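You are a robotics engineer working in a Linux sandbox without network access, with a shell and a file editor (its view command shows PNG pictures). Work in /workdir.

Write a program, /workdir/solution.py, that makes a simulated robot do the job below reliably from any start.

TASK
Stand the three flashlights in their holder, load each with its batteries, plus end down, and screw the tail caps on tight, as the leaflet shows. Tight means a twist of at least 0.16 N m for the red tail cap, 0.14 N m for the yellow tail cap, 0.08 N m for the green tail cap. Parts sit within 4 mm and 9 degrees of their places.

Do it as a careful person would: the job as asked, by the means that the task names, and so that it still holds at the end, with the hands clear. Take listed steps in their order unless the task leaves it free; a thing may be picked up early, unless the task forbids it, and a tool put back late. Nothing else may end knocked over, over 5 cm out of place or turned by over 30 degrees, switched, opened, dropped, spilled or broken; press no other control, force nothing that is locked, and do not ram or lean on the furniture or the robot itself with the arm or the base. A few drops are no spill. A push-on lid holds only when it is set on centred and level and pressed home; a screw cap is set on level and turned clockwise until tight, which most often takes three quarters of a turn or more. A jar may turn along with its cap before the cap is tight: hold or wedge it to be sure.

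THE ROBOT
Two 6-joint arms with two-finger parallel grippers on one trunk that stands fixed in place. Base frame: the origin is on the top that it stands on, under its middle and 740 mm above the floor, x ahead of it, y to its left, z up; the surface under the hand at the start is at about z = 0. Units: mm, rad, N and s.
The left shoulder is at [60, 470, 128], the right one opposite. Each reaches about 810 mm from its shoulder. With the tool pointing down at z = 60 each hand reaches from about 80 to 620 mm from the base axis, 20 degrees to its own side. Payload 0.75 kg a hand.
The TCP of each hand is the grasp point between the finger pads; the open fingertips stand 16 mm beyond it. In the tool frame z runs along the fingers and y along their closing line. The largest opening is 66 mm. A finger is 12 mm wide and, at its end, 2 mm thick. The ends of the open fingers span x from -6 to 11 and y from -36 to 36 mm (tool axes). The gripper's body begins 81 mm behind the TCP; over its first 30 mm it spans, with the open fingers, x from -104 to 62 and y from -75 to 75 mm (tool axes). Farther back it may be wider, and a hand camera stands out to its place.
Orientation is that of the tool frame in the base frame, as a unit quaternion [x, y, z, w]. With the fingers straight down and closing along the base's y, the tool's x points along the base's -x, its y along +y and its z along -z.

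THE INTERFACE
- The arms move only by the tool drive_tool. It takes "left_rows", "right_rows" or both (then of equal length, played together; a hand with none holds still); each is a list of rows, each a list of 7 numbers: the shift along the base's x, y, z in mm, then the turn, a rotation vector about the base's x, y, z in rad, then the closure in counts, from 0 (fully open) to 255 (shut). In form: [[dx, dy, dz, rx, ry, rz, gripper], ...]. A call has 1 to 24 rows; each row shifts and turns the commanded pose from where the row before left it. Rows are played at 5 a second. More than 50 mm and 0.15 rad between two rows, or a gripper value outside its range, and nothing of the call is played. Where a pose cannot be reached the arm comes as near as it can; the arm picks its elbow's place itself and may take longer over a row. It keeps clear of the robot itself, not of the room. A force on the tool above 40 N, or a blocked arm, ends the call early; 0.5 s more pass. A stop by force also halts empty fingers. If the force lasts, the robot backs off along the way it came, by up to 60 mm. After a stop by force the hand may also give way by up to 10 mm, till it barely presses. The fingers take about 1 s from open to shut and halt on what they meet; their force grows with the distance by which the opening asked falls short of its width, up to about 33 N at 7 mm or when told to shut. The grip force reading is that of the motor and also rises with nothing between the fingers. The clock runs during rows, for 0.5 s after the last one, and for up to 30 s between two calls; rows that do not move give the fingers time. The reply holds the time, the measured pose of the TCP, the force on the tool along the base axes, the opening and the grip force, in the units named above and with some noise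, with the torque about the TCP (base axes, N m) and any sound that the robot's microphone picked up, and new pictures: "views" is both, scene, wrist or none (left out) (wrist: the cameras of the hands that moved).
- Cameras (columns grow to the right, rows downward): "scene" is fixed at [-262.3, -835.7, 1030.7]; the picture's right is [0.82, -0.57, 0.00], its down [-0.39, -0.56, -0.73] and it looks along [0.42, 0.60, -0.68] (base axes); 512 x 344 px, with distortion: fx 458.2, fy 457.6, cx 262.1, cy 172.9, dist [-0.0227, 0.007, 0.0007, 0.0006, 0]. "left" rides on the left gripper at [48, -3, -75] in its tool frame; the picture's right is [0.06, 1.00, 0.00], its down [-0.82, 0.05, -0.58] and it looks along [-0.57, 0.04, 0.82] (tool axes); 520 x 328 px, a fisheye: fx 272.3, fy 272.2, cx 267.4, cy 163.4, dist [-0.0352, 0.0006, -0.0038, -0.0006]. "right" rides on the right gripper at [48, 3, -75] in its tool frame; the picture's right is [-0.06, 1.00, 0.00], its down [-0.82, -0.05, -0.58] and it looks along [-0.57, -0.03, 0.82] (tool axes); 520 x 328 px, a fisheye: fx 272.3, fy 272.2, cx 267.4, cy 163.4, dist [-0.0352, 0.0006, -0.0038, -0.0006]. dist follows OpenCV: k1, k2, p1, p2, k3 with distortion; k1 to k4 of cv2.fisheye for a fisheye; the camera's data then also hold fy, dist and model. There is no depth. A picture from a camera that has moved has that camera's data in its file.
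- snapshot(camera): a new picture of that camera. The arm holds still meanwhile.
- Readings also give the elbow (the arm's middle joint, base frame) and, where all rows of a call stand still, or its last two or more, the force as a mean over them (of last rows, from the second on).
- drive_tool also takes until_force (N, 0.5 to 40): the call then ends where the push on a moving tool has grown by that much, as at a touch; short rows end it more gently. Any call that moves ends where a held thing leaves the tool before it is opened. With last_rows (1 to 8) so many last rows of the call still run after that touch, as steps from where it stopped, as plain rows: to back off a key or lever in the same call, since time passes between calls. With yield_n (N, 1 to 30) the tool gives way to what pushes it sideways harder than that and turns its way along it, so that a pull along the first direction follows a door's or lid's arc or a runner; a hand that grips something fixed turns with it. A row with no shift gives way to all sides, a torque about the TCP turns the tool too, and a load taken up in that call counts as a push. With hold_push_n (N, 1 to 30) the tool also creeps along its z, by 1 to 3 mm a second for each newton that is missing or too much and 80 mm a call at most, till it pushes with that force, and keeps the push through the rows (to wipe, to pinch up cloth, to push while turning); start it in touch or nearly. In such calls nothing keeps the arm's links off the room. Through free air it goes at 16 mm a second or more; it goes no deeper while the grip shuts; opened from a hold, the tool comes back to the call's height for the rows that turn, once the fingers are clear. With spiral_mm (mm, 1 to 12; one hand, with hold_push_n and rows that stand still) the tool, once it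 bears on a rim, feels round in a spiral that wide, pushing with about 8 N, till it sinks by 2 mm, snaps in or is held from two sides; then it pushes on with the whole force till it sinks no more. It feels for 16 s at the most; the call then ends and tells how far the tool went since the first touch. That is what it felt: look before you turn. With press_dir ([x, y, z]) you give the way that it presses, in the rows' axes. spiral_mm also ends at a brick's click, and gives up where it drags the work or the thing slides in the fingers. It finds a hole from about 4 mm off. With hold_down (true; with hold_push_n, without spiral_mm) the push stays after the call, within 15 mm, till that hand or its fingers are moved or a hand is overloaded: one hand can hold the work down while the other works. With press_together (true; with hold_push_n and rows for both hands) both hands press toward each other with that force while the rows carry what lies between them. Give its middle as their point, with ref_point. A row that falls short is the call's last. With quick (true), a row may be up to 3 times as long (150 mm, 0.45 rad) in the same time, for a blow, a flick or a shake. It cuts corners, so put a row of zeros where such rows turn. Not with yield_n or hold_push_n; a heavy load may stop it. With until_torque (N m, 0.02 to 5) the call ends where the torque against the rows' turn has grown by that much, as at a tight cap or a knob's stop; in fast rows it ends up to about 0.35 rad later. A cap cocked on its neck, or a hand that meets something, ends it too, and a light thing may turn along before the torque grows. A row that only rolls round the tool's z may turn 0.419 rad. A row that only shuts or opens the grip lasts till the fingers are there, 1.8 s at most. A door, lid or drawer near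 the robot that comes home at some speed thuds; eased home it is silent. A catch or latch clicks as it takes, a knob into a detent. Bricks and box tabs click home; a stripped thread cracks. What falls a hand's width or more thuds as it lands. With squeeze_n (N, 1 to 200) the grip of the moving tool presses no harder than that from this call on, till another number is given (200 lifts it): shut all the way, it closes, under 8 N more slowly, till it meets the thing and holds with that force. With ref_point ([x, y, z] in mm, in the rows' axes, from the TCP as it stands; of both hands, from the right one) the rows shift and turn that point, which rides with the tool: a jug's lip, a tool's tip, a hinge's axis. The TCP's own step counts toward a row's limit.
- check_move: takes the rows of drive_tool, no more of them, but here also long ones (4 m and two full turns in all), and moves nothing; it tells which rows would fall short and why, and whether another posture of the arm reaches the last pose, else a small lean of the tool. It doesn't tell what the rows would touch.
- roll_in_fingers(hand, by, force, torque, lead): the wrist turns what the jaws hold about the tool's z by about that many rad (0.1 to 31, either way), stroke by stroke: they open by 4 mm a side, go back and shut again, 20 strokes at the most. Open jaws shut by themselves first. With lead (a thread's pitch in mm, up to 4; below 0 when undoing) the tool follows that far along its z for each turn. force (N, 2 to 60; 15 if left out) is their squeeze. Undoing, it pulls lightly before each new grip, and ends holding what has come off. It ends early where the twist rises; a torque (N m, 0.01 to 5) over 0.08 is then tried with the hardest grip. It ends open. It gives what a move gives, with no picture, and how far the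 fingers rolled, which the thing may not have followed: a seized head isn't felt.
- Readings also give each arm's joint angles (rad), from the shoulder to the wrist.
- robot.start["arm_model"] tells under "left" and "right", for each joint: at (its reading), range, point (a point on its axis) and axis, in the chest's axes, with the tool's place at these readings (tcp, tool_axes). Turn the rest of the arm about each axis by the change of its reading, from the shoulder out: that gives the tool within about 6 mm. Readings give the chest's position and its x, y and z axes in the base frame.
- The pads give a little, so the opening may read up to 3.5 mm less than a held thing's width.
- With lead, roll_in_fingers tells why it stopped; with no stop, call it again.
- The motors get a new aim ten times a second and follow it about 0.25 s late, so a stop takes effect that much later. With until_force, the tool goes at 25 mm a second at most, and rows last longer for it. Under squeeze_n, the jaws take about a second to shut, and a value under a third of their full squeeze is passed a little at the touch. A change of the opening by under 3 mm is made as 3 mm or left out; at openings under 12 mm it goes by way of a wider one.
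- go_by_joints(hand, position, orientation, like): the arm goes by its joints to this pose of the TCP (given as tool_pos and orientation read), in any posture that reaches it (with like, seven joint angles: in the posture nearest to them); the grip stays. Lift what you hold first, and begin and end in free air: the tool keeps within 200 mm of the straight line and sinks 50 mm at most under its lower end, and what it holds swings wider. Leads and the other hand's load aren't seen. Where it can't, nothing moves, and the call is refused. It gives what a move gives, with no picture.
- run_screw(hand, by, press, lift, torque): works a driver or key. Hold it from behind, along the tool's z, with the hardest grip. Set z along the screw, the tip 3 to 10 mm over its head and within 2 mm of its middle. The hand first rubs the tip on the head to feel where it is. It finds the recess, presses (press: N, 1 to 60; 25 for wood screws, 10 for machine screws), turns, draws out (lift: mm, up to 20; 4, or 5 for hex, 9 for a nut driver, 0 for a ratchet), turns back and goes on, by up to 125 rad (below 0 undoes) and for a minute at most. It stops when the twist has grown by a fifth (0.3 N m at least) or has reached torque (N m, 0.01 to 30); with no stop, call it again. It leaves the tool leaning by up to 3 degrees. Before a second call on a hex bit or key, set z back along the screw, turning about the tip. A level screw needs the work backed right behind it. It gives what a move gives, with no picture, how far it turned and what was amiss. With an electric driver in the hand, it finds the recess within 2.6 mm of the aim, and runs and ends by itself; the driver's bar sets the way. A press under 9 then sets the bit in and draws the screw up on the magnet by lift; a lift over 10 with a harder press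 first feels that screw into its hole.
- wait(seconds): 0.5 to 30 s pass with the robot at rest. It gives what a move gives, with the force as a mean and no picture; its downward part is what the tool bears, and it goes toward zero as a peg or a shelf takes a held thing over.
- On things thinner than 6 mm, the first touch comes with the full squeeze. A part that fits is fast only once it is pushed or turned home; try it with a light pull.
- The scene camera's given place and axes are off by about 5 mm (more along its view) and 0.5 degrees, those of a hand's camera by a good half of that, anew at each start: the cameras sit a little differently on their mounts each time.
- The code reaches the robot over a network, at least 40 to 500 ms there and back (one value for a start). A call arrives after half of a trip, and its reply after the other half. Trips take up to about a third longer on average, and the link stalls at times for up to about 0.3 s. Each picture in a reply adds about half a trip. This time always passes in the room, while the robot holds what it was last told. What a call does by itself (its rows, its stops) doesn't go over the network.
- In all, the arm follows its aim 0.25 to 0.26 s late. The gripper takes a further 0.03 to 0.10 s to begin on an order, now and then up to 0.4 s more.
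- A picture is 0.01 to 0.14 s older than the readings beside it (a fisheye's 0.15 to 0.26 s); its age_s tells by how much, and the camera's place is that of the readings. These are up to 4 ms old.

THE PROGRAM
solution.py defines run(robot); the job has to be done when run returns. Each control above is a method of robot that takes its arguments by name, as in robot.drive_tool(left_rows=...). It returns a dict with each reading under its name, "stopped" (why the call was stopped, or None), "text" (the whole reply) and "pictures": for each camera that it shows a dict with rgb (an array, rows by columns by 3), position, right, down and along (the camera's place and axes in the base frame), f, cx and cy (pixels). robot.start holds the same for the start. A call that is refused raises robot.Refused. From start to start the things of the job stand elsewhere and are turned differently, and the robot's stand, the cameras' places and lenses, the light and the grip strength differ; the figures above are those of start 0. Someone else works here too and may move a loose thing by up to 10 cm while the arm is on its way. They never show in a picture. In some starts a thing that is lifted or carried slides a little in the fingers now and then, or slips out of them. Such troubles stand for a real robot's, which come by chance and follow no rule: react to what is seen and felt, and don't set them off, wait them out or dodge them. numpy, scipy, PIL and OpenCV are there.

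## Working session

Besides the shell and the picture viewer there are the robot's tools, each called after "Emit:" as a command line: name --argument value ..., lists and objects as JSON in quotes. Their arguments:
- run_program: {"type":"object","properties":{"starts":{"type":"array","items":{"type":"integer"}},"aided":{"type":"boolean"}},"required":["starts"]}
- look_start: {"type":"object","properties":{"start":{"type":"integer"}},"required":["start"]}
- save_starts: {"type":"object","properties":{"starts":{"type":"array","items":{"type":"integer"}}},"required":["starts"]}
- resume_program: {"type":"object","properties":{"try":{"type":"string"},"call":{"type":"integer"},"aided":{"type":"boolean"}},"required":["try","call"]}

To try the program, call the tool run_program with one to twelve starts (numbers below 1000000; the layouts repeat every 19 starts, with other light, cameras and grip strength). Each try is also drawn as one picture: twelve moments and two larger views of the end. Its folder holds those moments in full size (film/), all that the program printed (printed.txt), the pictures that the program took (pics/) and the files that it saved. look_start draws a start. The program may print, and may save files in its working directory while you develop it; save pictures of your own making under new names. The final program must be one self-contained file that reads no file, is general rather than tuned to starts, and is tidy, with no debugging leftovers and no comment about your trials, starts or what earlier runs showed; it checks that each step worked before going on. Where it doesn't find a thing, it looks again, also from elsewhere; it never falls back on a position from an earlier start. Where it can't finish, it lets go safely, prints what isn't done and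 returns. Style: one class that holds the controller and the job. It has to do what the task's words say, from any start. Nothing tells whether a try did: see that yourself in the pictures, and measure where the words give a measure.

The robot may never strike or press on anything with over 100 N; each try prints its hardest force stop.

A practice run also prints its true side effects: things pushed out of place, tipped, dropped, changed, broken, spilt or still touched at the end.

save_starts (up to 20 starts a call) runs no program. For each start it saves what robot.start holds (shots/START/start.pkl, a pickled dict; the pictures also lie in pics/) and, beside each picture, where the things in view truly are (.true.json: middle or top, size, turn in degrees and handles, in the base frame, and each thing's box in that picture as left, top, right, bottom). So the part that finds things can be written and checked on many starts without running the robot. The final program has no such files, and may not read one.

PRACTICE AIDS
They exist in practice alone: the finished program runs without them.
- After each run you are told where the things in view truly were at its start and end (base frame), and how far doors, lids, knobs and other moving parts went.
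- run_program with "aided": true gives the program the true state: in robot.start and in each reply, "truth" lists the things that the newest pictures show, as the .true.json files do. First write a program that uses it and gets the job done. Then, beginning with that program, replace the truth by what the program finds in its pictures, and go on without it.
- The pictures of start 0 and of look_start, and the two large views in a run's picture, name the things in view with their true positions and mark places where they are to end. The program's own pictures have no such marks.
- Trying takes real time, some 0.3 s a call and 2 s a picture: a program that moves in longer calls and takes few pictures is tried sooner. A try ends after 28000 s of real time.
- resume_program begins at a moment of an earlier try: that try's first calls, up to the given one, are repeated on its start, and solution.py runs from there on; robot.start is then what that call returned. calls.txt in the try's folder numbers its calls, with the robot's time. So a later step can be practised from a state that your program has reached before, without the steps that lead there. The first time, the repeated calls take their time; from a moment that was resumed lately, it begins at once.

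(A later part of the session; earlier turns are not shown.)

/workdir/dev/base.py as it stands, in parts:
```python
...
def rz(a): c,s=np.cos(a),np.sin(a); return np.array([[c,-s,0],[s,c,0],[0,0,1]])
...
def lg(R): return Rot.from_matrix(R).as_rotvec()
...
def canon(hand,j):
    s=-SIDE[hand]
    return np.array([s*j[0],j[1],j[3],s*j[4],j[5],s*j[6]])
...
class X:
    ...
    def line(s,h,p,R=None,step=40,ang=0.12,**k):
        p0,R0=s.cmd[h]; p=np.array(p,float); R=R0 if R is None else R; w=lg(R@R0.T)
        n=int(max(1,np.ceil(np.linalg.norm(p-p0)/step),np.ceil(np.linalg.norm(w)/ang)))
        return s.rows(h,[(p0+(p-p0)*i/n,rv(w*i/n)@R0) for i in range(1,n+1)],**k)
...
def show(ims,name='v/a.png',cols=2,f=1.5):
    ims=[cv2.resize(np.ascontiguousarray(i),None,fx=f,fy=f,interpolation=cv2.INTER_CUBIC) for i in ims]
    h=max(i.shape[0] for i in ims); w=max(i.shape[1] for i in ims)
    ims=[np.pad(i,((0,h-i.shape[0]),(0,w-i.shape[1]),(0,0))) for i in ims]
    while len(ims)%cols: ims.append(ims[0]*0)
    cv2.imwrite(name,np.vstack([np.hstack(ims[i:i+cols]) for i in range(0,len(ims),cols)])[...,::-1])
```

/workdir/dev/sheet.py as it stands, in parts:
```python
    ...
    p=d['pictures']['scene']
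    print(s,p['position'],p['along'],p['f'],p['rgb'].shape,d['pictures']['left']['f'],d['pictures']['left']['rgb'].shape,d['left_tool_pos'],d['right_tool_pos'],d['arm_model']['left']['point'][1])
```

View /workdir/v/a.png

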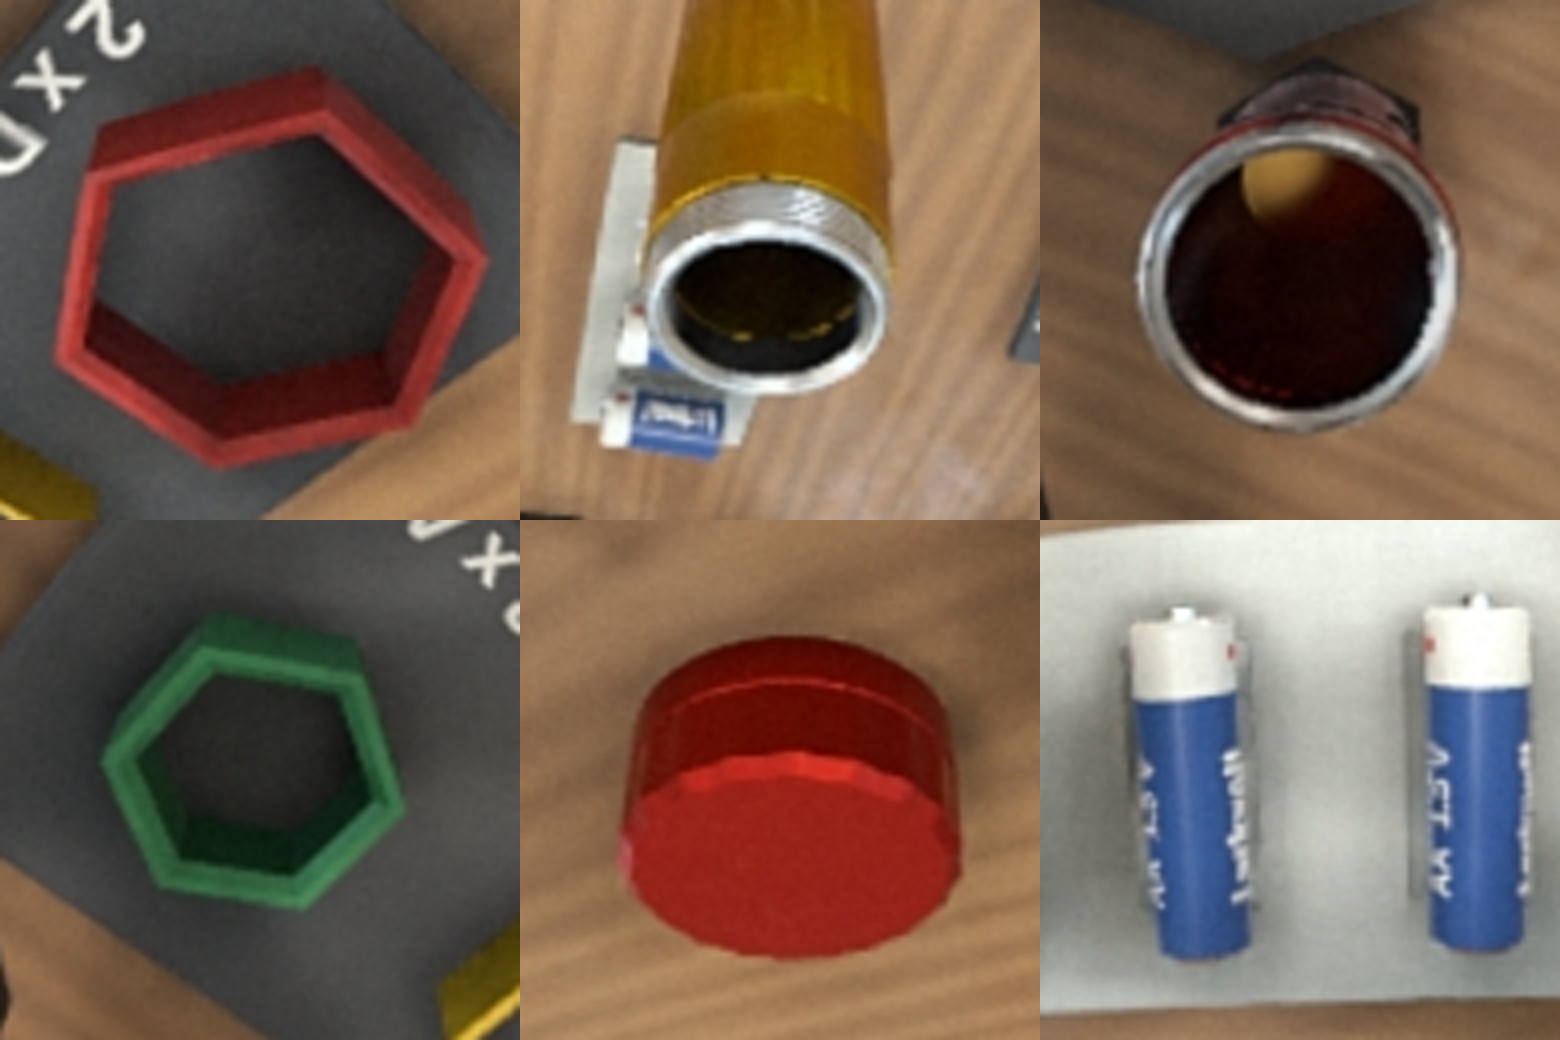

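```bash
cd /workdir; python3 - <<'E'
import sys; sys.path.insert(0,'/workdir/dev')
from base import *
np.set_printoptions(suppress=True,linewidth=200)
allp=[]
for s in range(20):
    d=pickle.load(open(f'shots/{s}/start.pkl','rb')); out=[]
    for c in ('left','right'):
        im=d['pictures'][c]['rgb']; hsv=cv2.cvtColor(im,cv2.COLOR_RGB2HSV).reshape(-1,3).astype(int); px=im.reshape(-1,3)
        wood=(hsv[:,0]>6)&(hsv[:,0]<22)&(hsv[:,1]>70)&(hsv[:,1]<170)&(hsv[:,2]>80)
        wh=(hsv[:,1]<60)&(hsv[:,2]>200)
        out.append(f"{np.median(px[wood],0).astype(int)} {np.median(px[wh],0).astype(int) if wh.sum()>500 else None}")
        allp.append(px)
    print(s,*out)
px=np.concatenate(allp).astype(float); px=px[px.sum(1)>75]
r=px[:,0]/px.sum(1); g=px[:,1]/px.sum(1)
H,_,_=np.histogram2d(g,r,bins=400,range=[[0,1],[0,1]])
im=np.clip(np.log1p(H)*28,0,255).astype(np.uint8); im=cv2.applyColorMap(im,cv2.COLORMAP_INFERNO)
im=cv2.resize(im[:340],None,fx=2,fy=2,interpolation=0)
for i in range(1,10):
    cv2.line(im,(i*80,0),(i*80,800),(80,80,80)); cv2.line(im,(0,i*80),(800,i*80),(80,80,80))
cv2.imwrite('v/a.png',im)
E
```

```text
0 [159 123  89] [238 233 215] [128  95  68] None
1 [140 107  76] [216 211 193] [144 109  79] [223 212 191]
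2 [143 104  72] [216 204 183] [181 136  99] [255 251 229]
3 [130  95  68] [203 190 172] [155 114  81] [246 233 212]
4 [154 114  81] [235 222 199] [147 110  78] [234 224 201]
5 [153 113  79] [235 222 201] [160 118  84] [254 240 217]
6 [137 100  71] [211 198 180] [136 103  74] [209 197 177]
7 [165 120  81] [227 207 177] [142 108  79] [213 205 187]
8 [180 133  94] [254 252 229] [181 138  99] [248 237 215]
9 [139 100  69] [214 196 171] [163 120  84] [250 235 210]
10 [169 132  97] [247 243 224] [166 123  88] [238 221 201]
11 [127  95  69] [206 195 177] [152 111  79] [238 218 193]
12 [161 124  90] [240 236 218] [148 106  74] [229 208 185]
13 [136  99  70] [208 196 177] [153 112  78] [226 202 176]
14 [151 111  78] [233 220 198] [137  98  67] [216 195 171]
15 [143 105  76] [224 211 193] [137 106  79] [203 196 180]
16 [161 118  86] [231 216 199] [154 117  86] [228 218 201]
17 [160 119  86] [245 232 213] [157 123  90] [234 234 217]
18 [134  97  68] [206 192 172] [141 110  80] [219 215 196]
19 [138 101  71] [202 187 167] [147 112  82] [231 222 203]
```

View /workdir/v/a.png

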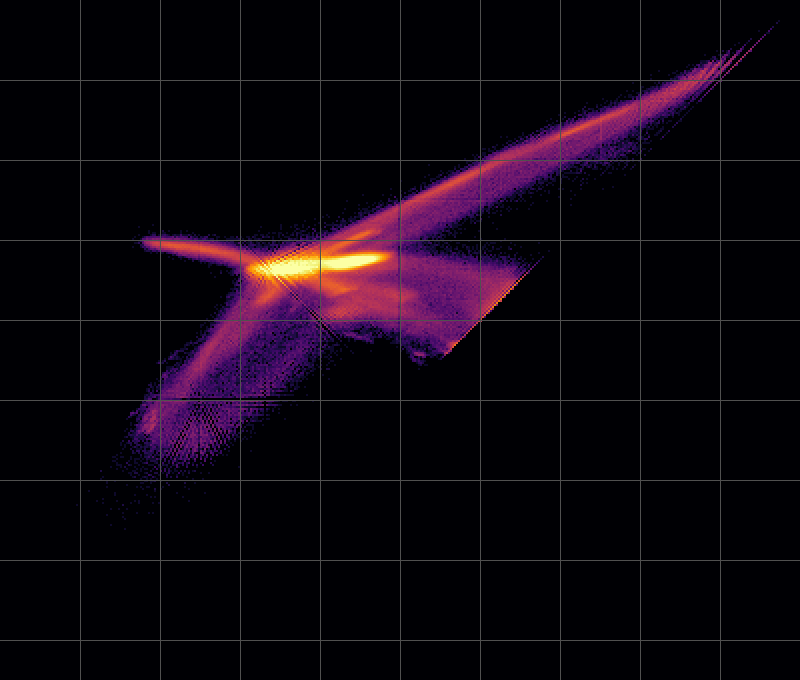

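```bash
cd /workdir; cat > dev/vis.py <<'E'
import numpy as np, cv2
from types import SimpleNamespace as Bag
from scipy.spatial.transform import Rotation

RED, YELLOW, GREEN, BLUE, BLACK, SLATE, PALE, OTHER = range(8)


def frame(R=np.eye(3), p=(0, 0, 0)):
    T = np.eye(4)
    T[:3, :3], T[:3, 3] = R, p
    return T


def inverse(T):
    return frame(T[:3, :3].T, -T[:3, :3].T @ T[:3, 3])


def apply(T, points):
    return points @ T[:3, :3].T + T[:3, 3]


def nudge(d):
    """The rigid motion of a shift d[:3] and a rotation vector d[3:]."""
    return frame(Rotation.from_rotvec(d[3:]).as_matrix(), d[:3])


def ramp(x, low, high):
    return np.clip((x - low) / (high - low), 0, 1)


def project(lens, P):
    r = np.hypot(P[..., 0], P[..., 1]) + 1e-9
    k = lens.dist
    if lens.fisheye:
        t = np.minimum(np.arctan2(r, P[..., 2]), 1.4)
        s = t * (1 + t**2 * (k[0] + t**2 * (k[1] + t**2 * (k[2] + t**2 * k[3])))) / r
    else:
        t = np.minimum(r / np.maximum(P[..., 2], 1e-6), 1.5)
        s = t * (1 + t**2 * (k[0] + t**2 * k[1])) / r
    return P[..., :2] * s[..., None] * lens.f + lens.c


def unproject(lens, uv):
    xy = (uv - lens.c) / lens.f
    d = np.linalg.norm(xy, axis=-1) + 1e-9
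    k = lens.dist if lens.fisheye else [lens.dist[0], lens.dist[1], 0, 0]
    t = d
    for _ in range(6):
        t = np.minimum(d / (1 + t**2 * (k[0] + t**2 * (k[1] + t**2 * (k[2] + t**2 * k[3])))), 1.5)
    if not lens.fisheye:
        t = np.arctan(t)
    return np.concatenate([xy * (np.sin(t) / d)[..., None], np.cos(t)[..., None]], -1)


def read_picture(picture):
    """A picture with its lens, its nominal pose and a likeness map for each material."""
    rgb = cv2.GaussianBlur(picture["rgb"].astype(np.float32), (0, 0), 0.6)
    r, g, b = np.moveaxis((rgb + 5) / (rgb + 5).sum(2, keepdims=True), 2, 0)
    value = rgb.max(2)
    tint = np.hypot(r - 0.34, b - 0.325)
    like = np.stack([
        ramp(g, 0.305, 0.265) * ramp(r, 0.39, 0.46),
        ramp(b, 0.185, 0.135) * ramp(g, 0.27, 0.31) * ramp(r - g, -0.03, 0.02),
        ramp(g - np.maximum(r, b), 0.03, 0.09),
        ramp(b - r, 0.06, 0.15) * ramp(b - g, 0.03, 0.08),
        ramp(value, 85, 50) * ramp(tint, 0.16, 0.09),
        ramp(value, 170, 130) * ramp(tint, 0.085, 0.05),
        ramp(value, 60, 110) * ramp(tint, 0.10, 0.06)], 0).astype(np.float32)
    lens = Bag(f=np.array([picture["f"], picture.get("fy", picture["f"])]),
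               c=np.array([picture["cx"], picture["cy"]]), dist=np.array(picture["dist"], float),
               fisheye=picture["model"] == "fisheye")
    axes = np.column_stack([picture["right"], picture["down"], picture["along"]])
    pose = frame(Rotation.from_matrix(axes).as_matrix(), picture["position"])
    return Bag(rgb=rgb, like=like, lens=lens, pose=pose, clear=np.ones(rgb.shape[:2], np.float32))


def sample(image, uv):
    flat = uv.reshape(-1, 2).astype(np.float32)
    pad = -len(flat) % 256
    grid = np.concatenate([flat, np.zeros((pad, 2), np.float32)]).reshape(-1, 256, 2)
    out = cv2.remap(image, grid, None, cv2.INTER_LINEAR, borderMode=cv2.BORDER_CONSTANT)
    return out.reshape(-1, *image.shape[2:])[:len(flat)].reshape(*uv.shape[:-1], *image.shape[2:])


def outline(sides, size, centre):
    """Corners of a regular polygon with this distance from middle to side, or of a rectangle."""
    if sides == 4:
        return centre + np.array(size) * [[1, 1], [-1, 1], [-1, -1], [1, -1]]
    a = (np.arange(sides) + 0.5) * 2 * np.pi / sides
    return centre + size / np.cos(np.pi / sides) * np.column_stack([np.cos(a), np.sin(a)])


def walls(low, high):
    """Outward planes (normal, offset) between two rings of corners."""
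    n = np.cross(np.roll(low, -1, 0) - low, high - low)
    n /= np.linalg.norm(n, axis=1, keepdims=True)
    return np.column_stack([n, (n * low).sum(1)])


def solid(material, sides, z0, z1, size0, size1=None, centre=(0, 0), bore=None):
    """An upright prism or cone (sides 0: round), with the points of its edges."""
    centre, size1 = np.array(centre, float), size0 if size1 is None else size1

    def ring(size, z):
        xy = outline(sides or 40, size, centre)
        return np.column_stack([xy, np.full(len(xy), z)])

    def lines(a, b, count):
        t = (np.arange(count)[:, None, None] + 0.5) / count
        return (a + t * (b - a)).reshape(-1, 3), np.tile(b - a, (count, 1))

    low, high = ring(size0, z0), ring(size1, z1)
    rings = [low, high] + ([ring(bore, z0), ring(bore, z1)] if bore else [])
    edges = [lines(r, np.roll(r, -1, 0), {0: 1, 4: 20, 6: 7}[sides]) for r in rings]
    if sides == 6:
        edges.append(lines(low, high, 4))
    return Bag(material=material, sides=sides, z=(z0, z1), size=(size0, size1), centre=centre,
               planes=np.vstack([walls(low, high), [0, 0, -1, -z0], [0, 0, 1, z1]]),
               bore=walls(rings[2], rings[3]) if bore else None,
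               points=np.vstack([e[0] for e in edges]), tangents=np.vstack([e[1] for e in edges]))


def span(planes, eye, rays):
    """Where rays from eye enter and leave a convex body."""
    slope = rays @ planes[:, :3].T
    t = (planes[:, 3] - planes[:, :3] @ eye) / np.where(np.abs(slope) < 1e-9, 1e-9, slope)
    return np.where(slope < 0, t, -1e9).max(1), np.where(slope >= 0, t, 1e9).min(1)


def cast(bodies, rays):
    """Depth, material and body index along camera rays; bodies are (parts, pose in the camera)."""
    depth, material, owner = np.full(len(rays), 1e9), np.full(len(rays), OTHER), np.full(len(rays), -1)
    for index, (parts, T) in enumerate(bodies):
        eye, local = inverse(T)[:3, 3], rays @ T[:3, :3]
        for part in parts:
            enter, leave = span(part.planes, eye, local)
            if part.bore is not None:
                a, b = span(part.bore, eye, local)
                enter = np.where((a <= enter) & (enter < b), b, enter)
            hit = (enter < leave) & (enter > 0) & (enter < depth)
            depth[hit], material[hit], owner[hit] = enter[hit], part.material, index
    return depth, material, owner


def edge_points(parts, eye):
    """Points and tangents of all edges of a body, and of its round parts' outlines seen from eye."""
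    points, tangents = [p.points for p in parts], [p.tangents for p in parts]
    for p in parts:
        if p.sides == 0 and p.z[1] - p.z[0] > 3:
            d, slope = eye[:2] - p.centre, (p.size[1] - p.size[0]) / (p.z[1] - p.z[0])
            half = np.arccos(np.clip((p.size[0] + slope * (eye[2] - p.z[0])) / np.hypot(*d), -1, 1))
            count = 4 if p.z[1] - p.z[0] < 9 else 10 if p.z[1] - p.z[0] < 32 else 26
            t = (np.arange(count)[:, None] + 0.5) / count
            for a in np.arctan2(d[1], d[0]) + np.array([half, -half]):
                low, high = (np.array([*(p.centre + s * np.array([np.cos(a), np.sin(a)])), z])
                             for s, z in zip(p.size, p.z))
                points.append(low + t * (high - low))
                tangents.append(np.tile(high - low, (count, 1)))
    return np.vstack(points), np.vstack(tangents)


def contour(view, bodies, index):
    """The visible edges of one body that part two materials, with normals from the first to the second."""
    parts, T = bodies[index]
    points, tangents = edge_points(parts, inverse(T)[:3, 3])
    P = apply(T, points)
    uv = project(view.lens, P)
    d = project(view.lens, apply(T, points + 0.01 * tangents)) - uv
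    normal = d[:, ::-1] * [1, -1] / (np.linalg.norm(d, axis=1, keepdims=True) + 1e-12)
    keep = np.flatnonzero((sample(view.clear, uv) > 0.99) & (P[:, 2] > 5))
    uv, normal, far = uv[keep], normal[keep], np.linalg.norm(P[keep], axis=1)
    steps = np.array([-2.0, -0.5, 0.5, 2.0])[:, None, None]
    depth, material, owner = (a.reshape(4, -1) for a in
                              cast(bodies, unproject(view.lens, uv + steps * normal).reshape(-1, 3)))
    swap = np.where((owner[1] == index) & (owner[2] == index), material[1] > material[2], owner[2] == index)
    good = ((material[1] != material[2]) & (material[0] == material[1]) & (material[2] == material[3])
            & (depth[1:3].min(0) > far - 4 - far / 25) & (owner[1:3] == index).any(0))
    inner, outer = np.where(swap, material[2], material[1]), np.where(swap, material[1], material[2])
    good &= ~((inner == BLACK) & (outer == SLATE) | (inner == SLATE) & (outer == BLACK))
    normal = np.where(swap[:, None], -normal, normal)
    return Bag(which=keep[good], points=points[keep[good]], uv=uv[good], normal=normal[good],
               inner=inner[good], outer=outer[good])


def likeness(view, materials, uv):
    """How well the picture at uv (first axis: one row for each material given) shows those materials."""
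    out = np.zeros(uv.shape[:-1], np.float32)
    for m in np.unique(materials):
        if m != OTHER:
            out[materials == m] = sample(view.like[m], uv[materials == m])
    return out


def best_shift(view, edge, reach):
    """The shift in pixels that lays a contour best on the picture, and its score."""
    step = slice(None, None, max(1, len(edge.uv) // 120))
    axis = np.arange(-reach, reach + 1, 2.0)
    shifts = np.stack(np.meshgrid(axis, axis), -1).reshape(-1, 2)
    uv, n, inner = edge.uv[step, None] + shifts, edge.normal[step, None], edge.inner[step]
    weight = np.where(inner <= BLUE, 1.0, 0.4)
    score = weight @ (likeness(view, inner, uv - 2 * n) - likeness(view, inner, uv + 2 * n)) / weight.sum()
    best = np.argmax(score - 0.05 * np.linalg.norm(shifts, axis=1) / reach)
    return shifts[best], score[best]


def find_edges(view, edge, reach):
    """For each contour point, the offset along its normal to the edge in the picture, and its quality."""
    s = np.arange(-reach - 3, reach + 3.1, 0.5)
    uv = edge.uv[:, None] + s[:, None] * edge.normal[:, None]
    along = edge.normal[:, None, ::-1] * [1, -1]
    rgb = (sample(view.rgb, uv) + sample(view.rgb, uv + along) + sample(view.rgb, uv - along)) / 3
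    inner, outer = likeness(view, edge.inner, uv), likeness(view, edge.outer, uv)
    mid = np.arange(5, len(s) - 5)
    fits = np.minimum(inner[:, mid - 4], 1) * (1 - 0.85 * inner[:, mid + 4])
    fits *= np.where(edge.outer[:, None] == OTHER, 1, 0.4 + 0.6 * outer[:, mid + 4])
    clear = sample(view.clear, uv)
    fits *= (clear[:, mid - 4] > 0.99) & (clear[:, mid + 4] > 0.99)
    slope = np.zeros(uv.shape[:2])
    slope[:, 1:-1] = np.linalg.norm(rgb[:, 2:] - rgb[:, :-2], axis=2)
    peak = (slope[:, mid] >= slope[:, mid - 1]) & (slope[:, mid] > slope[:, mid + 1])
    quality = peak * fits * ramp(slope[:, mid], 2, 14)
    best = np.argmax(quality * (slope[:, mid] + 1e-6)**0.3 * (1 - 0.4 * (s[mid] / (reach + 0.5))**2), 1)
    rows, k = np.arange(len(best)), mid[best]
    a, b, c = slope[rows, k - 1], slope[rows, k], slope[rows, k + 1]
    return s[k] + np.clip(0.25 * (a - c) / np.minimum(a - 2 * b + c, -1e-6), -0.5, 0.5), quality[rows, best]
E
cat > dev/dv.py <<'E'
import sys; sys.path.insert(0,'/workdir/dev')
from base import *
from vis import *
from scipy.optimize import least_squares
np.set_printoptions(suppress=True,linewidth=200,precision=2)
def views(run):
    L=pickle.load(open(f'/workdir/runs/{run}/log.pkl','rb')); out=[]; last=L[0][2]
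    for n,k,r in L:
        if 'left_tool_pos' in r: last=r
        if n=='snapshot':
            h=k['camera']
            if h=='scene': continue
            p=r['pictures'][h]; v=read_picture(p); v.raw=p['rgb']; v.hand=h; v.tag=k['tag']; v.last=last; v.q=canon(h,last[h+'_joint angles']); v.truth=r.get('truth'); v.cmd=k['cmd'][h]
            m=np.ones(v.rgb.shape[:2],np.uint8); m[:3]=0; m[-3:]=0; m[:,:3]=0; m[:,-3:]=0
            yy,xx=np.mgrid[:328,:520]; m[np.hypot(xx-267,yy-163)>255]=0
            cv2.fillPoly(m,[np.array([(0,150),(185,92),(190,140),(125,328),(0,328)]),np.array([(520,155),(340,95),(340,140),(400,328),(520,328)])],0)
            v.clear=m.astype(np.float32); out.append(v)
    return out
def draw(v,edges,f=3,offs=None):
    im=cv2.resize(v.raw,None,fx=f,fy=f,interpolation=cv2.INTER_CUBIC)
    for i,e in enumerate(edges):
        for j,u in enumerate(e.uv):
            c=(0,255,255)
            if offs is not None:
                o,q=offs[i]; c=(0,255,0) if q[j]>0.2 and abs(o[j])<0.7 else (255,0,255)
            cv2.circle(im,tuple(np.round(((u+0.5)*f-0.5)*16).astype(int)),14,c,-1,cv2.LINE_AA,4)
    return im
def flat(x,y,yaw,z=0): return frame(rz(np.radians(yaw)),[x,y,z])
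E
python3 - <<'E'
import sys; sys.path.insert(0,'/workdir/dev')
from dv import *
V=views('006_start0')
H=flat(309,-76,-87)
hol=[solid(SLATE,4,0,8,(130,50))]+[solid(m,6,8,28,r+4,centre=(x,10),bore=r) for m,x,r in((RED,-80,27),(YELLOW,8,23),(GREEN,84,16))]
ims=[]
for i in (0,7,10,11):
    v=V[i]; e=contour(v,[(hol,inverse(v.pose)@H)],0); print(best_shift(v,e,40)); ims.append(draw(v,[e],1.6))
show(ims,f=1)
E
```

```text
(array([-4., -8.]), np.float64(0.47620096409558005))
(array([0., 0.]), np.float64(0.4940255000921232))
(array([2., 2.]), np.float64(0.4473122053164439))
(array([-14.,  -4.]), np.float64(0.43669585343620326))
```

View /workdir/v/a.png

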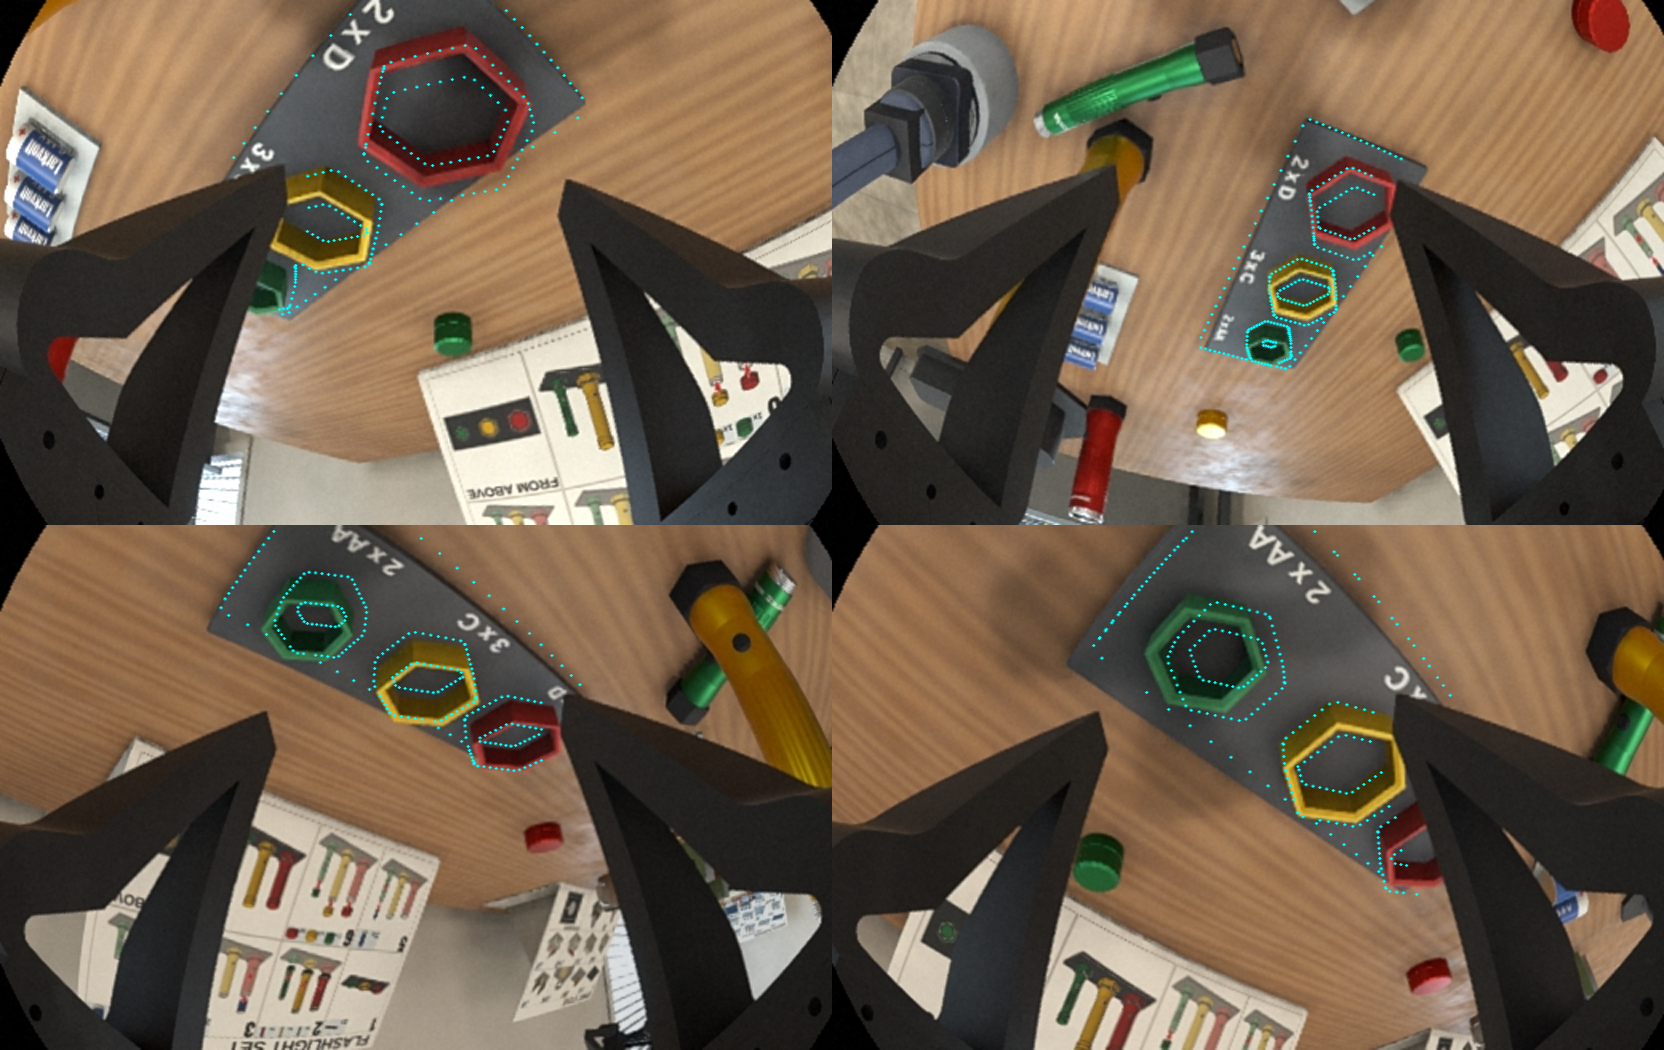

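```bash
cd /workdir; cat >> dev/dv.py <<'E'
def bundle(V,model,p0,sig,sched=(10,8,6,4,3,2,2),coarse=True,csig=(10,10,10,.06,.06,.06)):
    """model(p) -> list of (parts, world pose); fits p and the cameras (v.T)"""
    p0=np.array(p0,float); p=p0.copy(); n=len(p); sig=np.array(sig,float)
    for v in V:
        if not hasattr(v,'d'): v.d=np.zeros(6)
    def bodies(v,M,d): Ti=inverse(v.pose@nudge(d)); return [(a,Ti@T) for a,T in M]
    if coarse:
        M=model(p)
        for v in V:
            B=bodies(v,M,v.d); E=[contour(v,B,i) for i in range(len(B))]
            e=Bag(**{k:np.concatenate([getattr(x,k) for x in E]) for k in('uv','normal','inner')})
            s,_=best_shift(v,e,36); c=e.uv.mean(0); a,b=unproject(v.lens,np.array([c,c+s])); v.d[3:]+=np.cross(b,a)
    for reach in sched:
        M=model(p); obs=[]
        for v in V:
            B=bodies(v,M,v.d); o=[]
            for i in range(len(B)):
                e=contour(v,B,i)
                if len(e.uv)<3: continue
                off,q=find_edges(v,e,reach); o.append((i,e,off,q))
            obs.append(o)
        def res(v,o,M,d):
            B=bodies(v,M,d); r=[np.zeros(0)]
            for i,e,off,q in o:
                pts=edge_points(B[i][0],inverse(B[i][1])[:3,3])[0][e.which]
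                r.append(((project(v.lens,apply(B[i][1],pts))-e.uv)*e.normal).sum(1)-off)
            return np.concatenate(r)
        Ms=[model(p+0.01*np.eye(n)[k]) for k in range(n)]
        Js=[]
        for j,(v,o) in enumerate(zip(V,obs)):
            r=res(v,o,M,v.d); J=np.zeros((len(r),n+6*len(V)))
            for k in range(n): J[:,k]=(res(v,o,Ms[k],v.d)-r)/0.01
            for k in range(6): h=1e-2 if k<3 else 1e-5; J[:,n+6*j+k]=(res(v,o,M,v.d+h*np.eye(6)[k])-r)/h
            Js.append((J,r,np.concatenate([np.zeros(0)]+[q for *_,q in o])))
        J,r,q=(np.concatenate(a) for a in zip(*Js))
        x0=np.concatenate([p-p0]+[v.d for v in V]); pr=1/np.concatenate([sig]+[csig]*len(V))**2
        dx=np.zeros(len(x0))
        for it in range(8):
            w=q*(q>0.1)/(1+((r+J@dx)/(reach/4))**2)**2/0.5**2
            A=J.T@(w[:,None]*J)+np.diag(pr); dx=-np.linalg.solve(A,J.T@(w*r)+pr*x0)
        p+=dx[:n]
        for j,v in enumerate(V): v.d=v.d+dx[n+6*j:n+6*j+6]; v.T=v.pose@nudge(v.d); v.obs=obs[j]
    rr=(r+J@dx)[q>0.2]; print('n',len(r),'good',len(rr),'mad',np.median(np.abs(rr)).round(3))
    return p,np.sqrt(np.diag(np.linalg.inv(A)))[:n]
def drawv(v,f=1.6): return draw(v,[o[1] for o in v.obs],f,[(o[2],o[3]) for o in v.obs])
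E
python3 - <<'E'
import sys; sys.path.insert(0,'/workdir/dev')
from dv import *
V=views('006_start0'); V=[V[i] for i in (0,1,2,7,8,9,10,11,12)]
H=flat(309,-76,-87)
def model(p):
    return [([solid(SLATE,4,0,p[0],(130,50))]+[solid(m,6,p[0],p[1+5*i],p[2+5*i],centre=p[3+5*i:5+5*i],bore=p[5+5*i]) for i,m in enumerate((RED,YELLOW,GREEN))],H)]
p0=[8, 26,31,-80,10,27, 26,27,8,10,23, 26,20,84,10,16]
t=time.time()
p,s=bundle(V,model,p0,[3]*16,sched=(10,8,6,6,4,4,3,2,2)); print(p,s,time.time()-t)
for v in V: print(v.hand,v.q,v.T[:3,3]-v.pose[:3,3],np.degrees(lg(v.T[:3,:3]@v.pose[:3,:3].T)))
show([drawv(V[i]) for i in (0,1,6,7)],f=1)
E
```

```text
n 2118 good 2010 mad 0.189
[  7.18  25.66  30.76 -85.03   3.97  27.34  25.84  26.62   5.48   4.14  23.21  25.35  19.58  88.57   4.3   15.8 ] [0.26 0.28 0.06 0.13 0.1  0.09 0.29 0.06 0.13 0.09 0.11 0.32 0.06 0.13 0.12 0.09] 0.7027885913848877
left [-1.14  0.34  1.54  0.1   0.98 -0.39] [-1.33  0.33 -3.8 ] [ 0.93 -1.85 -1.78]
left [-1.07  0.14  2.07 -0.13  0.26  0.14] [-0.92  0.47 -4.32] [ 0.69 -2.22 -1.46]
left [-1.28  0.1   1.91  0.34  0.62 -0.59] [-2.07 -0.67 -4.35] [ 1.17 -2.27 -1.33]
left [-1.2   0.08  1.54 -0.02  1.41  0.01] [-0.21 -0.66 -3.17] [ 0.34 -1.05 -1.77]
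left [-1.21 -0.48  2.39 -0.02  0.44  0.02] [-3.47 -1.07 -2.76] [ 1.05 -2.5  -0.98]
left [-1.39  0.04  1.51 -0.02  1.11  0.01] [-1.56 -1.5  -3.58] [ 0.27 -2.15 -1.41]
right [ 1.07 -0.28  2.22 -0.13  0.72  0.24] [-1.8  -2.27 -7.32] [ 1.95  2.01 -0.93]
right [ 0.9   0.11  1.85  0.    1.08 -0.  ] [-1.78 -2.38 -8.08] [ 3.09  2.12 -0.84]
right [ 1.32 -0.41  2.01 -0.    1.55  0.32] [-6.83 -5.19 -6.94] [1.49 3.86 0.8 ]
```

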